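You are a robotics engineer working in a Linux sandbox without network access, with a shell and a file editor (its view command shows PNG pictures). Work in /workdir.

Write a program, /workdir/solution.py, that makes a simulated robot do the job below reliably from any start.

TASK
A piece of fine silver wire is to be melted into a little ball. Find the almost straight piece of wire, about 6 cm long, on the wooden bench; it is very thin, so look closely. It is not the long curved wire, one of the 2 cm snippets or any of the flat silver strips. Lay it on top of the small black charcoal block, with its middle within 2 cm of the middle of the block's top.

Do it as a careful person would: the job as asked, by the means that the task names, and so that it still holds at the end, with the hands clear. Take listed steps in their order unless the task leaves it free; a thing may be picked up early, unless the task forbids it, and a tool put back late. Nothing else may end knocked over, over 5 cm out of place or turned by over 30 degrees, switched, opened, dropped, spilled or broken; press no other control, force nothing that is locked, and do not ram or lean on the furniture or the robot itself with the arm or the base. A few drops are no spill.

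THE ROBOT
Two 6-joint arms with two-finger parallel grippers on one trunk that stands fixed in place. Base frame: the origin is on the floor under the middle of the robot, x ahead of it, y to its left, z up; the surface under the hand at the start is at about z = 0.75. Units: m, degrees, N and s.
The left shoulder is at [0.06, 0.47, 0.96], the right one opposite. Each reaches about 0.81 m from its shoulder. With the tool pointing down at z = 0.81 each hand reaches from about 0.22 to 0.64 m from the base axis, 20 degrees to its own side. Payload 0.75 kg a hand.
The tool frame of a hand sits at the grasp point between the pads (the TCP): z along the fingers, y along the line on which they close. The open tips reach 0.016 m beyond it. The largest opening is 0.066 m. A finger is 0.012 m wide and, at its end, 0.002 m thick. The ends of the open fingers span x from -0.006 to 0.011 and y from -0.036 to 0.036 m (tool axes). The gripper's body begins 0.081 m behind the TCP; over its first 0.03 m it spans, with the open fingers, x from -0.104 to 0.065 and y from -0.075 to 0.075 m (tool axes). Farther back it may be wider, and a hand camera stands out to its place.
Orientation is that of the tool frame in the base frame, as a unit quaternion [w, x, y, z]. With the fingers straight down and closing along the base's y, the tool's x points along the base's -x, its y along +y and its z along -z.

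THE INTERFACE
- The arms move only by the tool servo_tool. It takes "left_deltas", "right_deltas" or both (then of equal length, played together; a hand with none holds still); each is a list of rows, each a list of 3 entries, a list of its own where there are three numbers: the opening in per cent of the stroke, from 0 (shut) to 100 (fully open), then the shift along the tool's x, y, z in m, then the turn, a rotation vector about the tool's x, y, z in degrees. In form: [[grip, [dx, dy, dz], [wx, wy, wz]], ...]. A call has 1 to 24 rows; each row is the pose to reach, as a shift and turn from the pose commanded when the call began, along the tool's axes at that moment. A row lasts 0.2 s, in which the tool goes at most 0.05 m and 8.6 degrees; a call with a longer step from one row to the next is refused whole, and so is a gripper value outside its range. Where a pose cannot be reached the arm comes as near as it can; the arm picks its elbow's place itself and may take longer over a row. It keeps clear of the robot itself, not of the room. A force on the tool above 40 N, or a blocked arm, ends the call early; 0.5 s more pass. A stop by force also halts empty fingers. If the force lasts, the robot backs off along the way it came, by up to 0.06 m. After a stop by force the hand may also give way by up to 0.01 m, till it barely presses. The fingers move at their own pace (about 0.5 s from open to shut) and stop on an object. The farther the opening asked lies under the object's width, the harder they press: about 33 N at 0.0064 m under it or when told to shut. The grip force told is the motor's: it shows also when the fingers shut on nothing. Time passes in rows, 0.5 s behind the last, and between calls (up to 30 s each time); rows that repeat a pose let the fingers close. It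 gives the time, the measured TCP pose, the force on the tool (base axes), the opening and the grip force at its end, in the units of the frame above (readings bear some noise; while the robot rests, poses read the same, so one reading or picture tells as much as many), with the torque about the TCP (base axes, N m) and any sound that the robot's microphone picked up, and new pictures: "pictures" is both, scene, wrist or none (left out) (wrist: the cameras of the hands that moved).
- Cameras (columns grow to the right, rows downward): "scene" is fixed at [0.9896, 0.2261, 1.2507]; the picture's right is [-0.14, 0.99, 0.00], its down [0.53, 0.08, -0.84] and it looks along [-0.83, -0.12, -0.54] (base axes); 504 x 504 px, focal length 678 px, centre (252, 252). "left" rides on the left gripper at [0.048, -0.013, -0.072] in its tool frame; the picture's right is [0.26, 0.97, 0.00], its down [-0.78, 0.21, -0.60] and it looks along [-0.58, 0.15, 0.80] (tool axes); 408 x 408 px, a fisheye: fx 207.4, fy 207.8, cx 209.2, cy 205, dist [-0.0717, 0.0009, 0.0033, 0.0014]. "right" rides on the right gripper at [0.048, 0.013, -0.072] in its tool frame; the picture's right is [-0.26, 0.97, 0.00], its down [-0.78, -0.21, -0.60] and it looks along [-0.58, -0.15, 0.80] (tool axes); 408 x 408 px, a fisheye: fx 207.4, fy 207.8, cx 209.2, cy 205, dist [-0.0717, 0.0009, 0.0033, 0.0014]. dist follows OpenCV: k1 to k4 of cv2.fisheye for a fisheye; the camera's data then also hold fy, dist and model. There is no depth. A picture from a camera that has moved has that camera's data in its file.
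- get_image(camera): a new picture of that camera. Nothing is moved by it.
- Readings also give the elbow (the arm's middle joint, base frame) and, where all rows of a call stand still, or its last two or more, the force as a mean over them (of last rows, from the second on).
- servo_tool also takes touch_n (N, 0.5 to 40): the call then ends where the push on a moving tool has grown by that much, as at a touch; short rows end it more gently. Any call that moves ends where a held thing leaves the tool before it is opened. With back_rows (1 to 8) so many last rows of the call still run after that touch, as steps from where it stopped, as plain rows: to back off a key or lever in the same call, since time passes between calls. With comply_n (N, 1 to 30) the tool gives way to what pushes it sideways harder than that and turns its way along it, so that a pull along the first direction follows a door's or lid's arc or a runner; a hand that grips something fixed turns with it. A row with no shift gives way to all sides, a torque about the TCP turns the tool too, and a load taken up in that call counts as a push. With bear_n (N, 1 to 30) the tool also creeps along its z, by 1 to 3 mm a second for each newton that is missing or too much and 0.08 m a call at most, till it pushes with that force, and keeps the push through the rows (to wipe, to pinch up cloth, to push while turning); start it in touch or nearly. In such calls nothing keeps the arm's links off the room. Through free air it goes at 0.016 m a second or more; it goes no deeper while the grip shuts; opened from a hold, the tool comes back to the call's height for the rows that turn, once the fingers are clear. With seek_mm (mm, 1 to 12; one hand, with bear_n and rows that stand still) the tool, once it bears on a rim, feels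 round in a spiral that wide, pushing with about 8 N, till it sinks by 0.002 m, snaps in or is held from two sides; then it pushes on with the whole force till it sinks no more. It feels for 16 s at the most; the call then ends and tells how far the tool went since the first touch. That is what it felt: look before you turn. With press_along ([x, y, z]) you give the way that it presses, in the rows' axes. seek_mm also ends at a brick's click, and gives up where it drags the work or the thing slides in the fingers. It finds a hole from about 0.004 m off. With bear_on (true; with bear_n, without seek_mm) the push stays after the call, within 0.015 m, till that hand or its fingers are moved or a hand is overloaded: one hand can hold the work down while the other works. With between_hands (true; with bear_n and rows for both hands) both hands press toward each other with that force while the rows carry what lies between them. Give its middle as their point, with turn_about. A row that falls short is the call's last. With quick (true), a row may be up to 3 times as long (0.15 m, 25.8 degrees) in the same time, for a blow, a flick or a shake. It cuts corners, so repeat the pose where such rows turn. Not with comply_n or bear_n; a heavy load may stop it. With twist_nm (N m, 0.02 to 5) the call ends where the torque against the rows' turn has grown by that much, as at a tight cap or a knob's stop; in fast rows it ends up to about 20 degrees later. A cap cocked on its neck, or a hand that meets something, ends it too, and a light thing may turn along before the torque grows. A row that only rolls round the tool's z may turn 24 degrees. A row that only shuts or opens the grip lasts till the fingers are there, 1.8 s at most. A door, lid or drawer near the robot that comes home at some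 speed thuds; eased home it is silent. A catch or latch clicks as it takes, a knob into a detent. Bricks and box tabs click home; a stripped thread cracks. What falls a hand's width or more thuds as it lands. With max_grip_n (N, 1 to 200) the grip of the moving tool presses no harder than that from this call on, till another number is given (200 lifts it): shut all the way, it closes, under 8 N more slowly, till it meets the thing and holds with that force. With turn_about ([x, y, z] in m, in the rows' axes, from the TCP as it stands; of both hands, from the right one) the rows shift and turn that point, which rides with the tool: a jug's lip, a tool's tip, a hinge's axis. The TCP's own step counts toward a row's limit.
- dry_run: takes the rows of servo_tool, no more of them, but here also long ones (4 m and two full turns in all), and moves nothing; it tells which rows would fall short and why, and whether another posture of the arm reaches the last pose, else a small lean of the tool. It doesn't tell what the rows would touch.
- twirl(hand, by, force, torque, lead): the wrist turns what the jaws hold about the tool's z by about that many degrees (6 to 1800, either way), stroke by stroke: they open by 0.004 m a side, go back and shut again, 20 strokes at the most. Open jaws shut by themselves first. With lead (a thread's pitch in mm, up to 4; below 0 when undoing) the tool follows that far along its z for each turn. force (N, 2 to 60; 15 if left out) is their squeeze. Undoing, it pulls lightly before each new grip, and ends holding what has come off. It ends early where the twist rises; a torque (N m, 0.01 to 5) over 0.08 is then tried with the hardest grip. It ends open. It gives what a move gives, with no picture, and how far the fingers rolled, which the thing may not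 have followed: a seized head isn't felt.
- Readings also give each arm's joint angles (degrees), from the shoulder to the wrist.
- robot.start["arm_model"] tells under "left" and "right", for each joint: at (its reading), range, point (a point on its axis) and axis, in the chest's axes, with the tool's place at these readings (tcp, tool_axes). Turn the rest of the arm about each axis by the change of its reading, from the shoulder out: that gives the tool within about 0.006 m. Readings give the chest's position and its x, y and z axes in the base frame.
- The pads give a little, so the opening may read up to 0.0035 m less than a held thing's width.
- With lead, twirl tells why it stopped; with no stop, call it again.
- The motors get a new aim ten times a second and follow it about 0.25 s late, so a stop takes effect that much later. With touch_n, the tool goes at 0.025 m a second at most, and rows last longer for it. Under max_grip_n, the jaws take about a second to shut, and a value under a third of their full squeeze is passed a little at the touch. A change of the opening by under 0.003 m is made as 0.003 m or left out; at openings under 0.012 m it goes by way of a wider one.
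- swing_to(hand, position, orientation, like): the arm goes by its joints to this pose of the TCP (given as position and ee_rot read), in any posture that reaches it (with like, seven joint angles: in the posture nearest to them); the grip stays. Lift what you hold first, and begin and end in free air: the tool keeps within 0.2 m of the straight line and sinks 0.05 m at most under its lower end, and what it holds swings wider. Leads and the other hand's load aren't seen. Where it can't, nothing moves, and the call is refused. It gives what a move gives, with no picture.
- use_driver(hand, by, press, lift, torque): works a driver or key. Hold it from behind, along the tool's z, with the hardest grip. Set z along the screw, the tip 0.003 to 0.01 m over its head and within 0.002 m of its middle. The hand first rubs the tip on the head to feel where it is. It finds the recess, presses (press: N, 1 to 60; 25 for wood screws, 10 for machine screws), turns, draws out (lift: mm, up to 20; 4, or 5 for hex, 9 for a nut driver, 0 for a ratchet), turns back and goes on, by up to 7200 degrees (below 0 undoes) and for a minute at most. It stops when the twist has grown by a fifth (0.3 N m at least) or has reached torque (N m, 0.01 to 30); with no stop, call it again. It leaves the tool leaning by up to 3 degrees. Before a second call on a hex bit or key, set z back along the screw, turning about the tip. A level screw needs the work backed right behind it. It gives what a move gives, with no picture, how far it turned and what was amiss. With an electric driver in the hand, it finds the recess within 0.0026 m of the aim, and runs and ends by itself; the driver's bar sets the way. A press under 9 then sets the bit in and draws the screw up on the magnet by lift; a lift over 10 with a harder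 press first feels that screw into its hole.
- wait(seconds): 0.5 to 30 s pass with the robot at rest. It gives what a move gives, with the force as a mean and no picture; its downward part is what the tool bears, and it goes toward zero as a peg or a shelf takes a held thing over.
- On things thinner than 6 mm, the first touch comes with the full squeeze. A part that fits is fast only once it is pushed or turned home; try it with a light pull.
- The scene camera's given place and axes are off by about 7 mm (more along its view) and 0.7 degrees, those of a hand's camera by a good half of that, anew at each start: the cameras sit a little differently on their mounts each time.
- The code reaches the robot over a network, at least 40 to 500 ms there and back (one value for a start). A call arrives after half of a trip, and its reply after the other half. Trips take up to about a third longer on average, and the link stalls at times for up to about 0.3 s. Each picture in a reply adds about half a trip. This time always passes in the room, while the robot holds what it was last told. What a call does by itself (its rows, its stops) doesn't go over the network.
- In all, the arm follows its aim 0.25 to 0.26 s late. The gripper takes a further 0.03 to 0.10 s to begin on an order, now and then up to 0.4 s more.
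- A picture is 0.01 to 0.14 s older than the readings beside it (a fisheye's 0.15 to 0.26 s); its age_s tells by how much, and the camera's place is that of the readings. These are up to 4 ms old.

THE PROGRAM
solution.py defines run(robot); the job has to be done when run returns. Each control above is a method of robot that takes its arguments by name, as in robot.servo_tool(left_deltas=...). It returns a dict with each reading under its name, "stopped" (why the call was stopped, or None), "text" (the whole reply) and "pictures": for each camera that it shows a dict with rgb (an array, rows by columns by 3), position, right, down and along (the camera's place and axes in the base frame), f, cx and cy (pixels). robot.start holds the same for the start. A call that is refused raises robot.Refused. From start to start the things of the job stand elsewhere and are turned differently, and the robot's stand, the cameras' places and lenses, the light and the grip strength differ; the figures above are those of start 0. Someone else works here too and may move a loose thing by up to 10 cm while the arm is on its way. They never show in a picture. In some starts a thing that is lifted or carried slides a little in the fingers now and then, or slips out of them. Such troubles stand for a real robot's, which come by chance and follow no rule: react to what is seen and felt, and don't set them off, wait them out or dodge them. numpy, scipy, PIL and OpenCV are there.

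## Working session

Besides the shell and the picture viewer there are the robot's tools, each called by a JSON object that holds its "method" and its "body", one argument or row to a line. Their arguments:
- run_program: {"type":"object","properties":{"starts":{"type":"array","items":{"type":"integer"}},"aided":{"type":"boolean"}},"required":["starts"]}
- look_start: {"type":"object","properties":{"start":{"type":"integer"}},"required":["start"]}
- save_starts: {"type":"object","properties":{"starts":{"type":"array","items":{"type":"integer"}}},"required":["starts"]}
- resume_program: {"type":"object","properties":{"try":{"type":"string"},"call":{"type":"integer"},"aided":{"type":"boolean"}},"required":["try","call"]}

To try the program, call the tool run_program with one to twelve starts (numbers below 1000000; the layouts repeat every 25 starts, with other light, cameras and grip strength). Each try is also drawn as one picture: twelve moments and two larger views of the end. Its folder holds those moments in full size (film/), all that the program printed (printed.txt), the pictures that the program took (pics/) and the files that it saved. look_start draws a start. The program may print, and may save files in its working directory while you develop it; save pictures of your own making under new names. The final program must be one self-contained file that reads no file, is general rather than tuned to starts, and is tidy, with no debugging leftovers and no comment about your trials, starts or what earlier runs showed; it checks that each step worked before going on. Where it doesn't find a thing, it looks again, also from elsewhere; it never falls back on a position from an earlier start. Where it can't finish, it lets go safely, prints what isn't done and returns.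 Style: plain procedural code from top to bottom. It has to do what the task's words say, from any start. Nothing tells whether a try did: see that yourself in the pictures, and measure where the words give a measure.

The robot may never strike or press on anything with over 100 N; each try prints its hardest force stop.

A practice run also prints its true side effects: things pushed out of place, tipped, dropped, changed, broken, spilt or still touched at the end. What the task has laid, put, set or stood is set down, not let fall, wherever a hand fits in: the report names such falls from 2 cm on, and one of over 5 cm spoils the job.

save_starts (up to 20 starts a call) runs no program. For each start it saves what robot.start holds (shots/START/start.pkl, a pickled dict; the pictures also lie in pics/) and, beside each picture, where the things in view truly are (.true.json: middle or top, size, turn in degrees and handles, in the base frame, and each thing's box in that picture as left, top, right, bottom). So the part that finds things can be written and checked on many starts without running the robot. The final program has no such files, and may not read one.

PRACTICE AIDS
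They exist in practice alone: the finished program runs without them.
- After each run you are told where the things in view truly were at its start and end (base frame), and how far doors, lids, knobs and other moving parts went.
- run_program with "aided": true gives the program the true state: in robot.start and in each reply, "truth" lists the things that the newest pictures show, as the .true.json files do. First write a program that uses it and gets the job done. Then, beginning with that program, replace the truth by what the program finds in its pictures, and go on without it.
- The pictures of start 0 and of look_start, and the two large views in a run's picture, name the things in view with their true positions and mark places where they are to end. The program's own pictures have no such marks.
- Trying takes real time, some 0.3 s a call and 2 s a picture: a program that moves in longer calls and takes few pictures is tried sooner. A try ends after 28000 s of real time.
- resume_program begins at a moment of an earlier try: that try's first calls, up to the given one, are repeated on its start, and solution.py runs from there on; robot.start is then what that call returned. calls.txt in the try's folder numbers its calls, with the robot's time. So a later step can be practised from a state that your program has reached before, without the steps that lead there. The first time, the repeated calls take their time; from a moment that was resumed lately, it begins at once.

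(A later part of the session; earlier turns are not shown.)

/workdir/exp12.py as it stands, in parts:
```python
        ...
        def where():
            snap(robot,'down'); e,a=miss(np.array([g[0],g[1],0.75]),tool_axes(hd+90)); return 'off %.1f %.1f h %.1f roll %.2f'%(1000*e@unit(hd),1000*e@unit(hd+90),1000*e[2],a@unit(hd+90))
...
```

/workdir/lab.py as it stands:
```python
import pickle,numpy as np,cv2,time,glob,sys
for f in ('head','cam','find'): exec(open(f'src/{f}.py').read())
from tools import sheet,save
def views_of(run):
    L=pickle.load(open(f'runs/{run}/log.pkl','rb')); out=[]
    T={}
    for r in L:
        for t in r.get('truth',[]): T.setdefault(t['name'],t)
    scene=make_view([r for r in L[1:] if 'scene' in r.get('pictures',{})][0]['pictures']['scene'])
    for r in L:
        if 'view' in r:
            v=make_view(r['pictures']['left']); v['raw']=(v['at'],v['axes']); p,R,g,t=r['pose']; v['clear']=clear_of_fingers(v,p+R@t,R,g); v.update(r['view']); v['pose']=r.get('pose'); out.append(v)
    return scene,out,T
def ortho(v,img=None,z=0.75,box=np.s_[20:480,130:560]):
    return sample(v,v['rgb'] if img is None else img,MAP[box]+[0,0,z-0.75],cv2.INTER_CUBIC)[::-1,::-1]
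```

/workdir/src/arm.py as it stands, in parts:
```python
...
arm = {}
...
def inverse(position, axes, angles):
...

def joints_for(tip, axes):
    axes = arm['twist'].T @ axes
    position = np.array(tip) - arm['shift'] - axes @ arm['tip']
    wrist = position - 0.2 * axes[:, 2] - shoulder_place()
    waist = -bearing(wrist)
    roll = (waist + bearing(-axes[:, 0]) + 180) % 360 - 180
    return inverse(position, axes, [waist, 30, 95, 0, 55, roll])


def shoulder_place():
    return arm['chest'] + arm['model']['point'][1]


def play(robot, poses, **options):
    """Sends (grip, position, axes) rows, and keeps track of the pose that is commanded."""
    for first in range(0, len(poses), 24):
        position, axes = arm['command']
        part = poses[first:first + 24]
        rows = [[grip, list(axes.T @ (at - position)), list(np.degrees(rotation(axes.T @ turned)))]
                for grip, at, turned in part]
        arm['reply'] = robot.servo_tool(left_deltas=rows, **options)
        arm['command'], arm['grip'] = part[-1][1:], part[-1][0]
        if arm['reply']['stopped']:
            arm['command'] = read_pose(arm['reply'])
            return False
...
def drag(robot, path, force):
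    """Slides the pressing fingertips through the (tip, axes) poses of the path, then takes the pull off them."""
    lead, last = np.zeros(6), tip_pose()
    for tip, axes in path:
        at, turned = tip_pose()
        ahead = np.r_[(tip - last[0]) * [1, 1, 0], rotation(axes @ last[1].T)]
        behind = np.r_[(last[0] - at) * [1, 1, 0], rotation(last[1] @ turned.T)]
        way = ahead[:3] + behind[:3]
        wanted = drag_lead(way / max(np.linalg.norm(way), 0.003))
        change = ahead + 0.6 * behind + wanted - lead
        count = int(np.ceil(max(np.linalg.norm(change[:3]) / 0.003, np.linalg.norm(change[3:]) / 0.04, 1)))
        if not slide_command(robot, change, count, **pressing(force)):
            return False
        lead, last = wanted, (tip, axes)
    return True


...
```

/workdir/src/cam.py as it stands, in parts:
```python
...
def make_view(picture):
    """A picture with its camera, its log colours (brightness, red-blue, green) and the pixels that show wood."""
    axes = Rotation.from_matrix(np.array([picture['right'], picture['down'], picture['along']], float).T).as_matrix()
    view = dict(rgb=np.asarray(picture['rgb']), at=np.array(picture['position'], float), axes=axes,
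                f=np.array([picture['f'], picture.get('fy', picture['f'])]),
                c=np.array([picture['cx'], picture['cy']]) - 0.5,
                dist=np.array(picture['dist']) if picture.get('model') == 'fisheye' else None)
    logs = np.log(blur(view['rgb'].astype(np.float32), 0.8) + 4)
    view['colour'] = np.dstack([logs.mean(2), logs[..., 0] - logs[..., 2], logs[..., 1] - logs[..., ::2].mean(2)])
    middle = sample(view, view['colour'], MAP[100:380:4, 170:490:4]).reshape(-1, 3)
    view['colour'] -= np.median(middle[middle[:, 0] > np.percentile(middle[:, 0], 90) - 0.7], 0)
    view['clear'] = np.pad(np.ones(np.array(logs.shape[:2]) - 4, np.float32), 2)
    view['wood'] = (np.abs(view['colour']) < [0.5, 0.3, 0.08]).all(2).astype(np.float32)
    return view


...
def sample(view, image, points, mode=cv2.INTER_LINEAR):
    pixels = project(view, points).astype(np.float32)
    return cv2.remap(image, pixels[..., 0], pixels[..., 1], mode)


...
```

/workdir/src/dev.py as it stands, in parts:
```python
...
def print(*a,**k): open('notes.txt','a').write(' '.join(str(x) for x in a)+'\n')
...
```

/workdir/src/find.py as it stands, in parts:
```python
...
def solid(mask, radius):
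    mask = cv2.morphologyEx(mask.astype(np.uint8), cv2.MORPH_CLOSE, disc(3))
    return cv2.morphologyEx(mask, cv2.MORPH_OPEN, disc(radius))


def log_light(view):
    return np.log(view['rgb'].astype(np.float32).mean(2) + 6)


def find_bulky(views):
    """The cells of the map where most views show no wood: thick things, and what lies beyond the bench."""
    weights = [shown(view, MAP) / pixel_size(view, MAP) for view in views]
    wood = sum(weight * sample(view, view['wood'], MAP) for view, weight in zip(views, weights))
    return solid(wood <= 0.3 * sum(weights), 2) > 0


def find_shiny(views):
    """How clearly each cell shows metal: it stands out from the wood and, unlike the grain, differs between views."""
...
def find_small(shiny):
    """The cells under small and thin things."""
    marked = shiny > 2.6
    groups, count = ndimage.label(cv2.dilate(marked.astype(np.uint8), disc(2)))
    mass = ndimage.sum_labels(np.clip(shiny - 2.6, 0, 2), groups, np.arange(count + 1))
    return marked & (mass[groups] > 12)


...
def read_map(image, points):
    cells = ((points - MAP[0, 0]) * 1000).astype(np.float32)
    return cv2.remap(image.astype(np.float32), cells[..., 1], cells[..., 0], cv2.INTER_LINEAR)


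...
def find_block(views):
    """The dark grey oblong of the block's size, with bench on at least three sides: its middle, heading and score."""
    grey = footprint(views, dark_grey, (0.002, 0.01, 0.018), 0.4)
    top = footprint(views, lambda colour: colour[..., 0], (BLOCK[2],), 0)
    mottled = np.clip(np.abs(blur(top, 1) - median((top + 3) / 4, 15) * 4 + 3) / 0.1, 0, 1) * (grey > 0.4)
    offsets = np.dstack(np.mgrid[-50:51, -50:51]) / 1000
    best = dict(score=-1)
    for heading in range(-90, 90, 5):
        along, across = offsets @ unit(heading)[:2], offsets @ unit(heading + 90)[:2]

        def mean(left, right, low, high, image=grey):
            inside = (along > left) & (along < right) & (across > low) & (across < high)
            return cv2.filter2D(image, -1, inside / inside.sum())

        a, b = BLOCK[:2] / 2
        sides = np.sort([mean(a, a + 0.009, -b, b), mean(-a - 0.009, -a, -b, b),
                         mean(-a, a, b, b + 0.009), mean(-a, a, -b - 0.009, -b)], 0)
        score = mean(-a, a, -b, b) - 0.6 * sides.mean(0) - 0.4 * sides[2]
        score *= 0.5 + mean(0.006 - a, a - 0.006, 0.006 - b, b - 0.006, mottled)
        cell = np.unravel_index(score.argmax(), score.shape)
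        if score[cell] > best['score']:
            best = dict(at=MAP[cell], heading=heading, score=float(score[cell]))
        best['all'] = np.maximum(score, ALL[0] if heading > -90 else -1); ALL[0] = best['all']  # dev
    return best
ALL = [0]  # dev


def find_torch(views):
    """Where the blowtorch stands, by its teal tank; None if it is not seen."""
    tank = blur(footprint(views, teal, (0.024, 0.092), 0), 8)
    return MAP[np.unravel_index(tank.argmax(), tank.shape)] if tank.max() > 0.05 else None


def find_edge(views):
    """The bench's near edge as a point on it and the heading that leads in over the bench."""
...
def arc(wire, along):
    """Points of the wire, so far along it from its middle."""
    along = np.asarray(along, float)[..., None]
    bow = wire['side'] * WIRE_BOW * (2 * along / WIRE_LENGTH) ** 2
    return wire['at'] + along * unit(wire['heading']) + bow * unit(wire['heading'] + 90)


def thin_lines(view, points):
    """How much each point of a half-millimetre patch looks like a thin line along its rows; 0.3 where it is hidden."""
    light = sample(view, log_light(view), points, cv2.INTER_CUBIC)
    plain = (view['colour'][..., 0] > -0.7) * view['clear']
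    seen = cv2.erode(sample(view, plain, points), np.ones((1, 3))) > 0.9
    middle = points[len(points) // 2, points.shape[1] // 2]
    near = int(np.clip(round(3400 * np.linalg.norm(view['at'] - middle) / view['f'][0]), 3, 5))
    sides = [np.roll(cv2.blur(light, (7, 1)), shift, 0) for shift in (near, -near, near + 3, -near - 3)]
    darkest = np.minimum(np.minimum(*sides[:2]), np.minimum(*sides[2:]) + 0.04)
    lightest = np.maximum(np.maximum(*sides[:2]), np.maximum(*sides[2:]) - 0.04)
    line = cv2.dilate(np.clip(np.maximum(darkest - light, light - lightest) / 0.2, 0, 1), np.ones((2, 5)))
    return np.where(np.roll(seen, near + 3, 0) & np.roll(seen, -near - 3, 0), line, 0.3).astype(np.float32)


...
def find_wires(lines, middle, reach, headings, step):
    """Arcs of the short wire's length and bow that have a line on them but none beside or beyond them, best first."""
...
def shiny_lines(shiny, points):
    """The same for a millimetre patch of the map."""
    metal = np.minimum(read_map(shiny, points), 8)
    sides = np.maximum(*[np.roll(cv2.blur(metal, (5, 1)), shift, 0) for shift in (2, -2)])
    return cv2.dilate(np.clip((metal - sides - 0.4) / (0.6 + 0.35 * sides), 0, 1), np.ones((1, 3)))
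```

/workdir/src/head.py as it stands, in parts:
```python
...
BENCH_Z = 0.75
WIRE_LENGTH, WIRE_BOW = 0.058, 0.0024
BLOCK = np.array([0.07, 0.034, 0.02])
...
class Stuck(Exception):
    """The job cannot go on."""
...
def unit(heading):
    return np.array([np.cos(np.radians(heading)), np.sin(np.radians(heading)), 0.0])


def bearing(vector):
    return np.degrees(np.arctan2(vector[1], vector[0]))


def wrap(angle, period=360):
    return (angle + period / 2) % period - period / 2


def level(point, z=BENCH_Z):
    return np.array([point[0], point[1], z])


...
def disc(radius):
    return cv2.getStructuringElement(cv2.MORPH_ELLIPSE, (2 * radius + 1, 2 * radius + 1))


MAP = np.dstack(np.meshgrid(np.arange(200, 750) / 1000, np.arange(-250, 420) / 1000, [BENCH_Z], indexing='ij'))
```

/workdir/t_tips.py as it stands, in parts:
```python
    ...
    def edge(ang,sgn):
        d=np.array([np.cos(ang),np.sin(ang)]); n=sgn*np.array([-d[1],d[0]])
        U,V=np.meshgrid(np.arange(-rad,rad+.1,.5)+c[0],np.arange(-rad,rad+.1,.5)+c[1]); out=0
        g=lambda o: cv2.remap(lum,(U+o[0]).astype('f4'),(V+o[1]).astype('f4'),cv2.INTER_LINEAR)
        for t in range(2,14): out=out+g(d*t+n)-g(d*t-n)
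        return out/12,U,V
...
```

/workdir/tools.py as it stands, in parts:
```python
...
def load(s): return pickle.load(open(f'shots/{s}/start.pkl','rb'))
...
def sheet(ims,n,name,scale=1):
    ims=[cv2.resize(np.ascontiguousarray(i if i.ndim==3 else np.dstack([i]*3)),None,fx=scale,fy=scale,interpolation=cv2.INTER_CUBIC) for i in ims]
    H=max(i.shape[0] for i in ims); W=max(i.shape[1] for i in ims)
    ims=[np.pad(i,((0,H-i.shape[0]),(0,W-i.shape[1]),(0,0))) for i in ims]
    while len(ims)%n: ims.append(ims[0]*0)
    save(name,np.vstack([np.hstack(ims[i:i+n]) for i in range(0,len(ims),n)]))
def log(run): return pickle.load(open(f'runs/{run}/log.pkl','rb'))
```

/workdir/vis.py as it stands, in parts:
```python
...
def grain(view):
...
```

View /workdir/tmp/a.png

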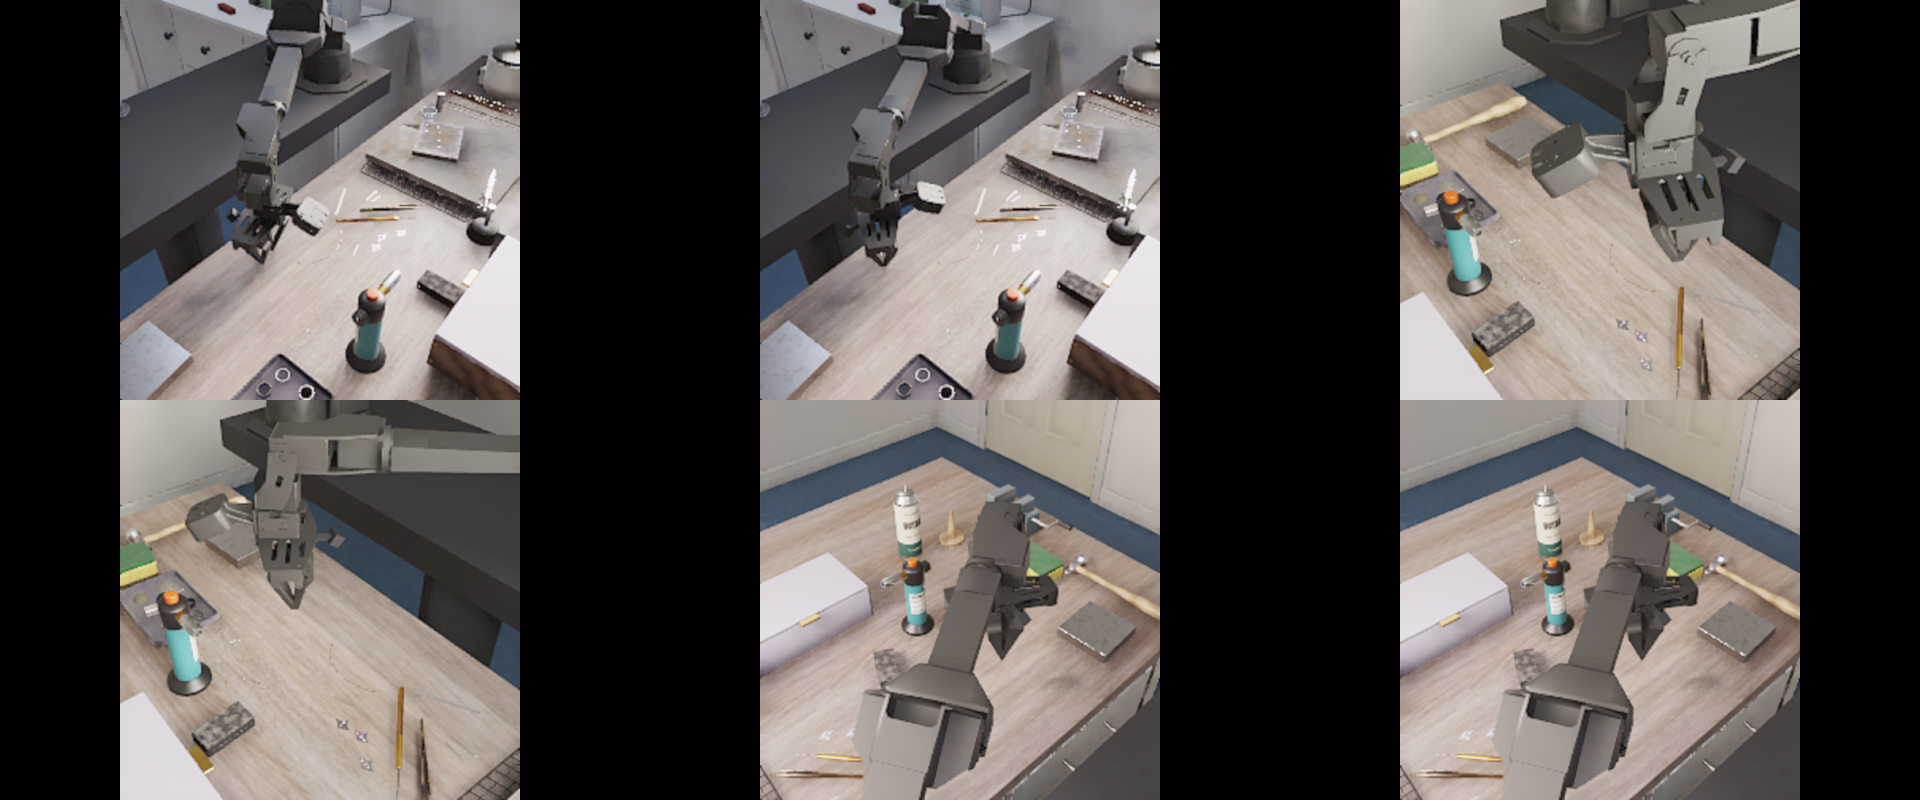

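```bash
cd /workdir; python3 - <<'E'
s=open('src/cam.py').read()
s=s.replace("""    view['clear'] = np.pad""","""    view['light'] = np.log(view['rgb'].astype(np.float32).mean(2) + 6)
    view['plain'] = (np.abs(view['colour']) < [0.9, 0.3, 0.1]).all(2).astype(np.float32)
    view['clear'] = np.pad""")
open('src/cam.py','w').write(s)
s=open('src/find.py').read()
s=s.replace('''def log_light(view):
    return np.log(view['rgb'].astype(np.float32).mean(2) + 6)


''','').replace("log_light(view)","view['light']")
s=s.replace("""    plain = (view['colour'][..., 0] > -0.7) * view['clear']
    seen = cv2.erode(sample(view, plain, points), np.ones((1, 3))) > 0.9""","""    seen = cv2.erode(sample(view, view['plain'] * view['clear'], points), np.ones((1, 3))) > 0.9""")
s=s.replace("""        best['all'] = np.maximum(score, ALL[0] if heading > -90 else -1); ALL[0] = best['all']  # dev
""","").replace("ALL = [0]  # dev\n","")
s=s.replace('''    """The cells under small and thin things."""''','''    """The cells under small and thin things: 1 where they show clearly, less where it may be grain."""''')
s=s.replace("    return marked & (mass[groups] > 12)","    return marked * np.interp(mass[groups] / np.sqrt(np.bincount(groups.ravel())[groups]), [1, 3.5], [0, 1])")
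open('src/find.py','w').write(s)
E
cat > src/plan.py <<'E'


# ---------------------------------------------------------------- where the hand and the wire may go

SPAN = 0.017
BODY = np.array([[x, side * y, -height] for side in (1, -1) for height in (0.096, 0.14) for x, y in
                 ((-0.11, 0.055), (-0.11, 0), (-0.07, 0.06), (-0.06, 0), (-0.035, 0.075), (0, 0.075), (0, 0),
                  (0.035, 0.075), (0.068, 0.035), (0.068, 0))] + [[0.06, -0.013, -0.08]])
FINGERS = np.array([[x * height, y * (0.017 + height * 0.55), -height] for x in (-0.4, 0.4) for y in (-1, 0, 1)
                    for height in (0, 0.03, 0.06)])
PLACES = MAP[20:460:3, 100:580:3]
HEADINGS = np.arange(-90, 90, 7.5)
bench = {}


def clearance(tip, axes):
    """How far the hand stays from the torch, wherever its nozzle points, and above the other tall things."""
    points = tip + np.r_[BODY, FINGERS] @ axes.T
    room = 0.05
    if 'tall' in bench:
        body = points[None, :len(BODY)]
        room = np.where(read_map(bench['tall'], body) > 0.5, body[..., 2] - BENCH_Z - 0.075, room).min()
    if bench.get('torch') is not None:
        out, height = np.linalg.norm((points - bench['torch'])[:, :2], axis=1), points[:, 2] - BENCH_Z
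        for beyond in (np.c_[out - 0.028, height - 0.155], np.c_[out - 0.068, np.abs(height - 0.125) - 0.012]):
            room = min(room, (np.linalg.norm(np.maximum(beyond, 0), axis=1) + np.minimum(beyond.max(1), 0)).min())
    return room


def strain(tip, axes):
    """How awkward a pose is: stretched out, close to something, or with the wrist rolled near its stop."""
    wrist = wrist_place(tip, axes)
    reach, roll = np.linalg.norm(wrist), abs(wrap(bearing(-axes[:, 0]) - bearing(wrist)))
    return (40 * max(reach - 0.565, 0) + 400 * max(reach - 0.597, 0) + 100 * max(0.02 - clearance(tip, axes), 0)
            + max(roll - 140, 0) / 10 + max(roll - 168, 0))


def depth(points):
    """How far in from the bench's near edge."""
    return (points - bench['edge']['at']) @ unit(bench['edge']['heading'])


def stretch(points):
    return np.linalg.norm((points - shoulder_place() - arm['shift'])[..., :2], axis=-1)


def must_lean(points):
    """Where the hand cannot stand upright, for want of reach or for the torch."""
    far = stretch(points) > 0.588
    return far if bench['torch'] is None else far | (np.linalg.norm(points - bench['torch'], axis=-1) < 0.15)


def beside_block(block, margin):
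    offset = np.abs((MAP - block['at']) @ np.array([unit(block['heading']), unit(block['heading'] + 90)]).T)
    return (offset < BLOCK[:2] / 2 + margin).all(2)


def beside_wire(wire, margin):
    cells = np.ones(MAP.shape[:2], np.uint8)
    line = (arc(wire, np.linspace(-WIRE_LENGTH / 2, WIRE_LENGTH / 2, 9)) - MAP[0, 0])[:, 1::-1] * 1000
    cv2.polylines(cells, [line.round().astype(np.int32)], False, 0)
    return ndimage.distance_transform_edt(cells) < margin * 1000


def nearness(cells):
    gap = ndimage.distance_transform_edt(~cells) if cells.any() else np.full(cells.shape, 99.0)
    return 8 * cells + np.exp(-gap / 2) + 0.02 * np.exp(-gap / 8)


def plan_routes():
    """For each place and heading of the wire, the next one on the safest way to the edge, where it lies square."""
    things, thick = bench['things'], cv2.dilate(bench['thick'].astype(np.uint8), disc(7)) > 0
    for_wire = np.maximum(nearness(things > 0.7), 0.05 * nearness(things > 0.2))
    for_fingers = np.maximum(2 * for_wire, nearness(thick))
    offsets = np.dstack(np.mgrid[-32:33, -32:33]) / 1000
    inside, leaning, cost = depth(PLACES), must_lean(PLACES), []
    for heading in HEADINGS:
        along, across = np.abs(offsets @ unit(heading)[:2]), np.abs(offsets @ unit(heading + 90)[:2])
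        wire, fingers = (along < WIRE_LENGTH / 2) & (across < 0.0015), (np.abs(along - SPAN - 0.001) < 0.0015) & (across < 0.006)
        risk = cv2.filter2D(for_wire, -1, wire / 3) + cv2.filter2D(for_fingers, -1, fingers / 3)
        cost.append(1 + 3 * np.maximum(read_map(risk, PLACES), 0))
    cost = np.array(cost) + np.interp(stretch(PLACES), [0.56, 0.59, 0.68, 0.72], [0, 3, 8, 200])
    cost += np.interp(inside, [0.015, 0.027], [300, 0])
    nodes = np.arange(cost.size).reshape(cost.shape)
    links = [(nodes, np.roll(nodes, 1, 0), 6 * (cost + np.roll(cost, 1, 0)) + 1e5 * leaning)]
    rows, columns = inside.shape
    for i, j in ((1, 0), (0, 1), (1, 1), (1, -1), (2, 1), (2, -1), (1, 2), (1, -2)):
        here = np.s_[..., :rows - i, max(-j, 0):columns - max(j, 0)]
        there = np.s_[..., i:, max(j, 0):columns - max(-j, 0)]
        sideways = np.sin(np.radians(bearing((i, j)) - HEADINGS))[:, None, None] ** 2
        links.append((nodes[here], nodes[there], 3 * np.hypot(i, j) * (cost[here] + cost[there] + 40 * sideways * leaning[here])))
    starts, ends, lengths = [np.concatenate([link[k].ravel() for link in links]) for k in range(3)]
    square = np.abs(HEADINGS - bench['edge']['heading'])[:, None, None] < 4
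    goals = square & (np.abs(inside - 0.03) < 0.0016) & (np.abs(stretch(PLACES) - 0.46) < 0.1) & (cost < 4)
    if not goals.any():
        raise Stuck("there is no free place at the bench's edge")
    graph = sparse.csr_matrix((lengths, (starts, ends)), shape=(cost.size, cost.size))
    bench['next'] = dijkstra(graph, directed=False, indices=nodes[goals], return_predecessors=True, min_only=True)[1]
    bench['cost'] = cost


def route_from(wire):
    """The planned way of the wire as rows of x, y, heading and cost."""
    cell = np.clip(np.round((wire['at'] - PLACES[0, 0])[:2] / 0.003), 0, np.array(PLACES.shape[:2]) - 1).astype(int)
    node = np.ravel_multi_index((round((wire['heading'] + 90) / 7.5) % len(HEADINGS), *cell), bench['cost'].shape)
    route, heading = [], wire['heading']
    while node >= 0:
        k, i, j = np.unravel_index(node, bench['cost'].shape)
        heading += wrap(HEADINGS[k] - heading, 180)
        route.append([*PLACES[i, j, :2], heading, bench['cost'][k, i, j]])
        node = bench['next'][node]
    return ndimage.uniform_filter1d(np.array(route + route[-1:] * 2), 5, axis=0, mode='nearest')
E
python3 - <<'E'
s=open('/workdir/src/arm.py').read()
s=s.replace('''def joints_for(tip, axes):
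    axes = arm['twist'].T @ axes
    position = np.array(tip) - arm['shift'] - axes @ arm['tip']
    wrist = position - 0.2 * axes[:, 2] - shoulder_place()
    waist = -bearing(wrist)
    roll = (waist + bearing(-axes[:, 0]) + 180) % 360 - 180
    return inverse(position, axes, [waist, 30, 95, 0, 55, roll])


def shoulder_place():
    return arm['chest'] + arm['model']['point'][1]
''','''def shoulder_place():
    return arm['chest'] + arm['model']['point'][1]


def wrist_place(tip, axes):
    """Where the wrist has to be for this pose of the fingertips, from the shoulder."""
    return tip - arm['shift'] - arm['twist'].T @ axes @ (arm['tip'] + [0, 0, 0.2]) - shoulder_place()


def joints_for(tip, axes):
    wrist, axes = wrist_place(tip, axes), arm['twist'].T @ axes
    wrist *= min(1, 0.602 / np.linalg.norm(wrist))
    guess = [-bearing(wrist), 30, 95, 0, 55, wrap(bearing(-axes[:, 0]) - bearing(wrist))]
    return inverse(shoulder_place() + wrist + 0.2 * axes[:, 2], axes, guess)
''')
s=s.replace('''poses of the path, then takes the pull off them."""''','''poses of the path."""''')
open('/workdir/src/arm.py','w').write(s)
E
cat >> lab.py <<'E'
for f in ('arm','plan'): exec(open(f'src/{f}.py').read())
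def set_arm(run):
    r=pickle.load(open(f'runs/{run}/log.pkl','rb'))[0]
    arm.update(model=r['arm_model']['left'],chest=np.array(r['chest position']),shift=np.zeros(3),twist=np.eye(3),tip=np.array([0.004,0,0.015]))
def draw_plan(wire,route,box=np.s_[30:430,150:530]):
    im=(np.dstack([bench['things'],bench['things'],np.maximum(bench['thick'],0.35*must_lean(MAP))])*255).astype('u1').copy()
    px=lambda p:(int(round((p[1]+.25)*1000)),int(round((p[0]-.2)*1000)))
    for x,y,h,c in route[::4]:
        p=level([x,y]); cv2.line(im,px(p-.029*unit(h)),px(p+.029*unit(h)),(0,200,0) if c<15 else (255,0,0),1)
    return im[box][::-1,::-1]
E
cat > tmp/l.py <<'E'
exec(open('lab.py').read())
ims=[]
for s in (0,4,5,6,8,9,10,11,12,13,14,1):
    run=f'040_start{s}'; sc,vs,T=views_of(run); set_arm(run)
    bench.update(edge=find_edge([sc]+vs),torch=find_torch([sc]+vs),block=find_block([sc]+vs))
    e=find_shiny(vs); w=find_wires(lambda P:shiny_lines(e,P),level([0.44,0.09]),0.23,np.arange(-90,90,2.5),0.001)[0]
    on=depth(MAP)>0.006; nb=~beside_block(bench['block'],0.015)
    bulky=find_bulky(vs)&on&nb
    bench['thick']=(solid(bulky,7)>0)|beside_block(bench['block'],0.002)
    bench['things']=np.maximum(np.maximum(find_small(e)*on*~beside_wire(w,0.003)*~beside_block(bench['block'],0.008),bulky),bench['thick'])
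    t=time.time(); plan_routes(); r=route_from(w); print(s,len(r),round(r[:,3].max()),round(time.time()-t),end='; ')
    ims.append(draw_plan(w,r))
sheet(ims,4,'tmp/a.png',1)
E
python3 tmp/l.py
```

```text
0 102 11 2; 4 58 37 2; 5 37 4 2; 6 56 15 1; 8 108 14 2; 9 74 25 2; 10 49 5 2; 11 102 5 2; 12 73 13 2; 13 43 1 2; 14 37 2 2; 1 44 2 2; 
```

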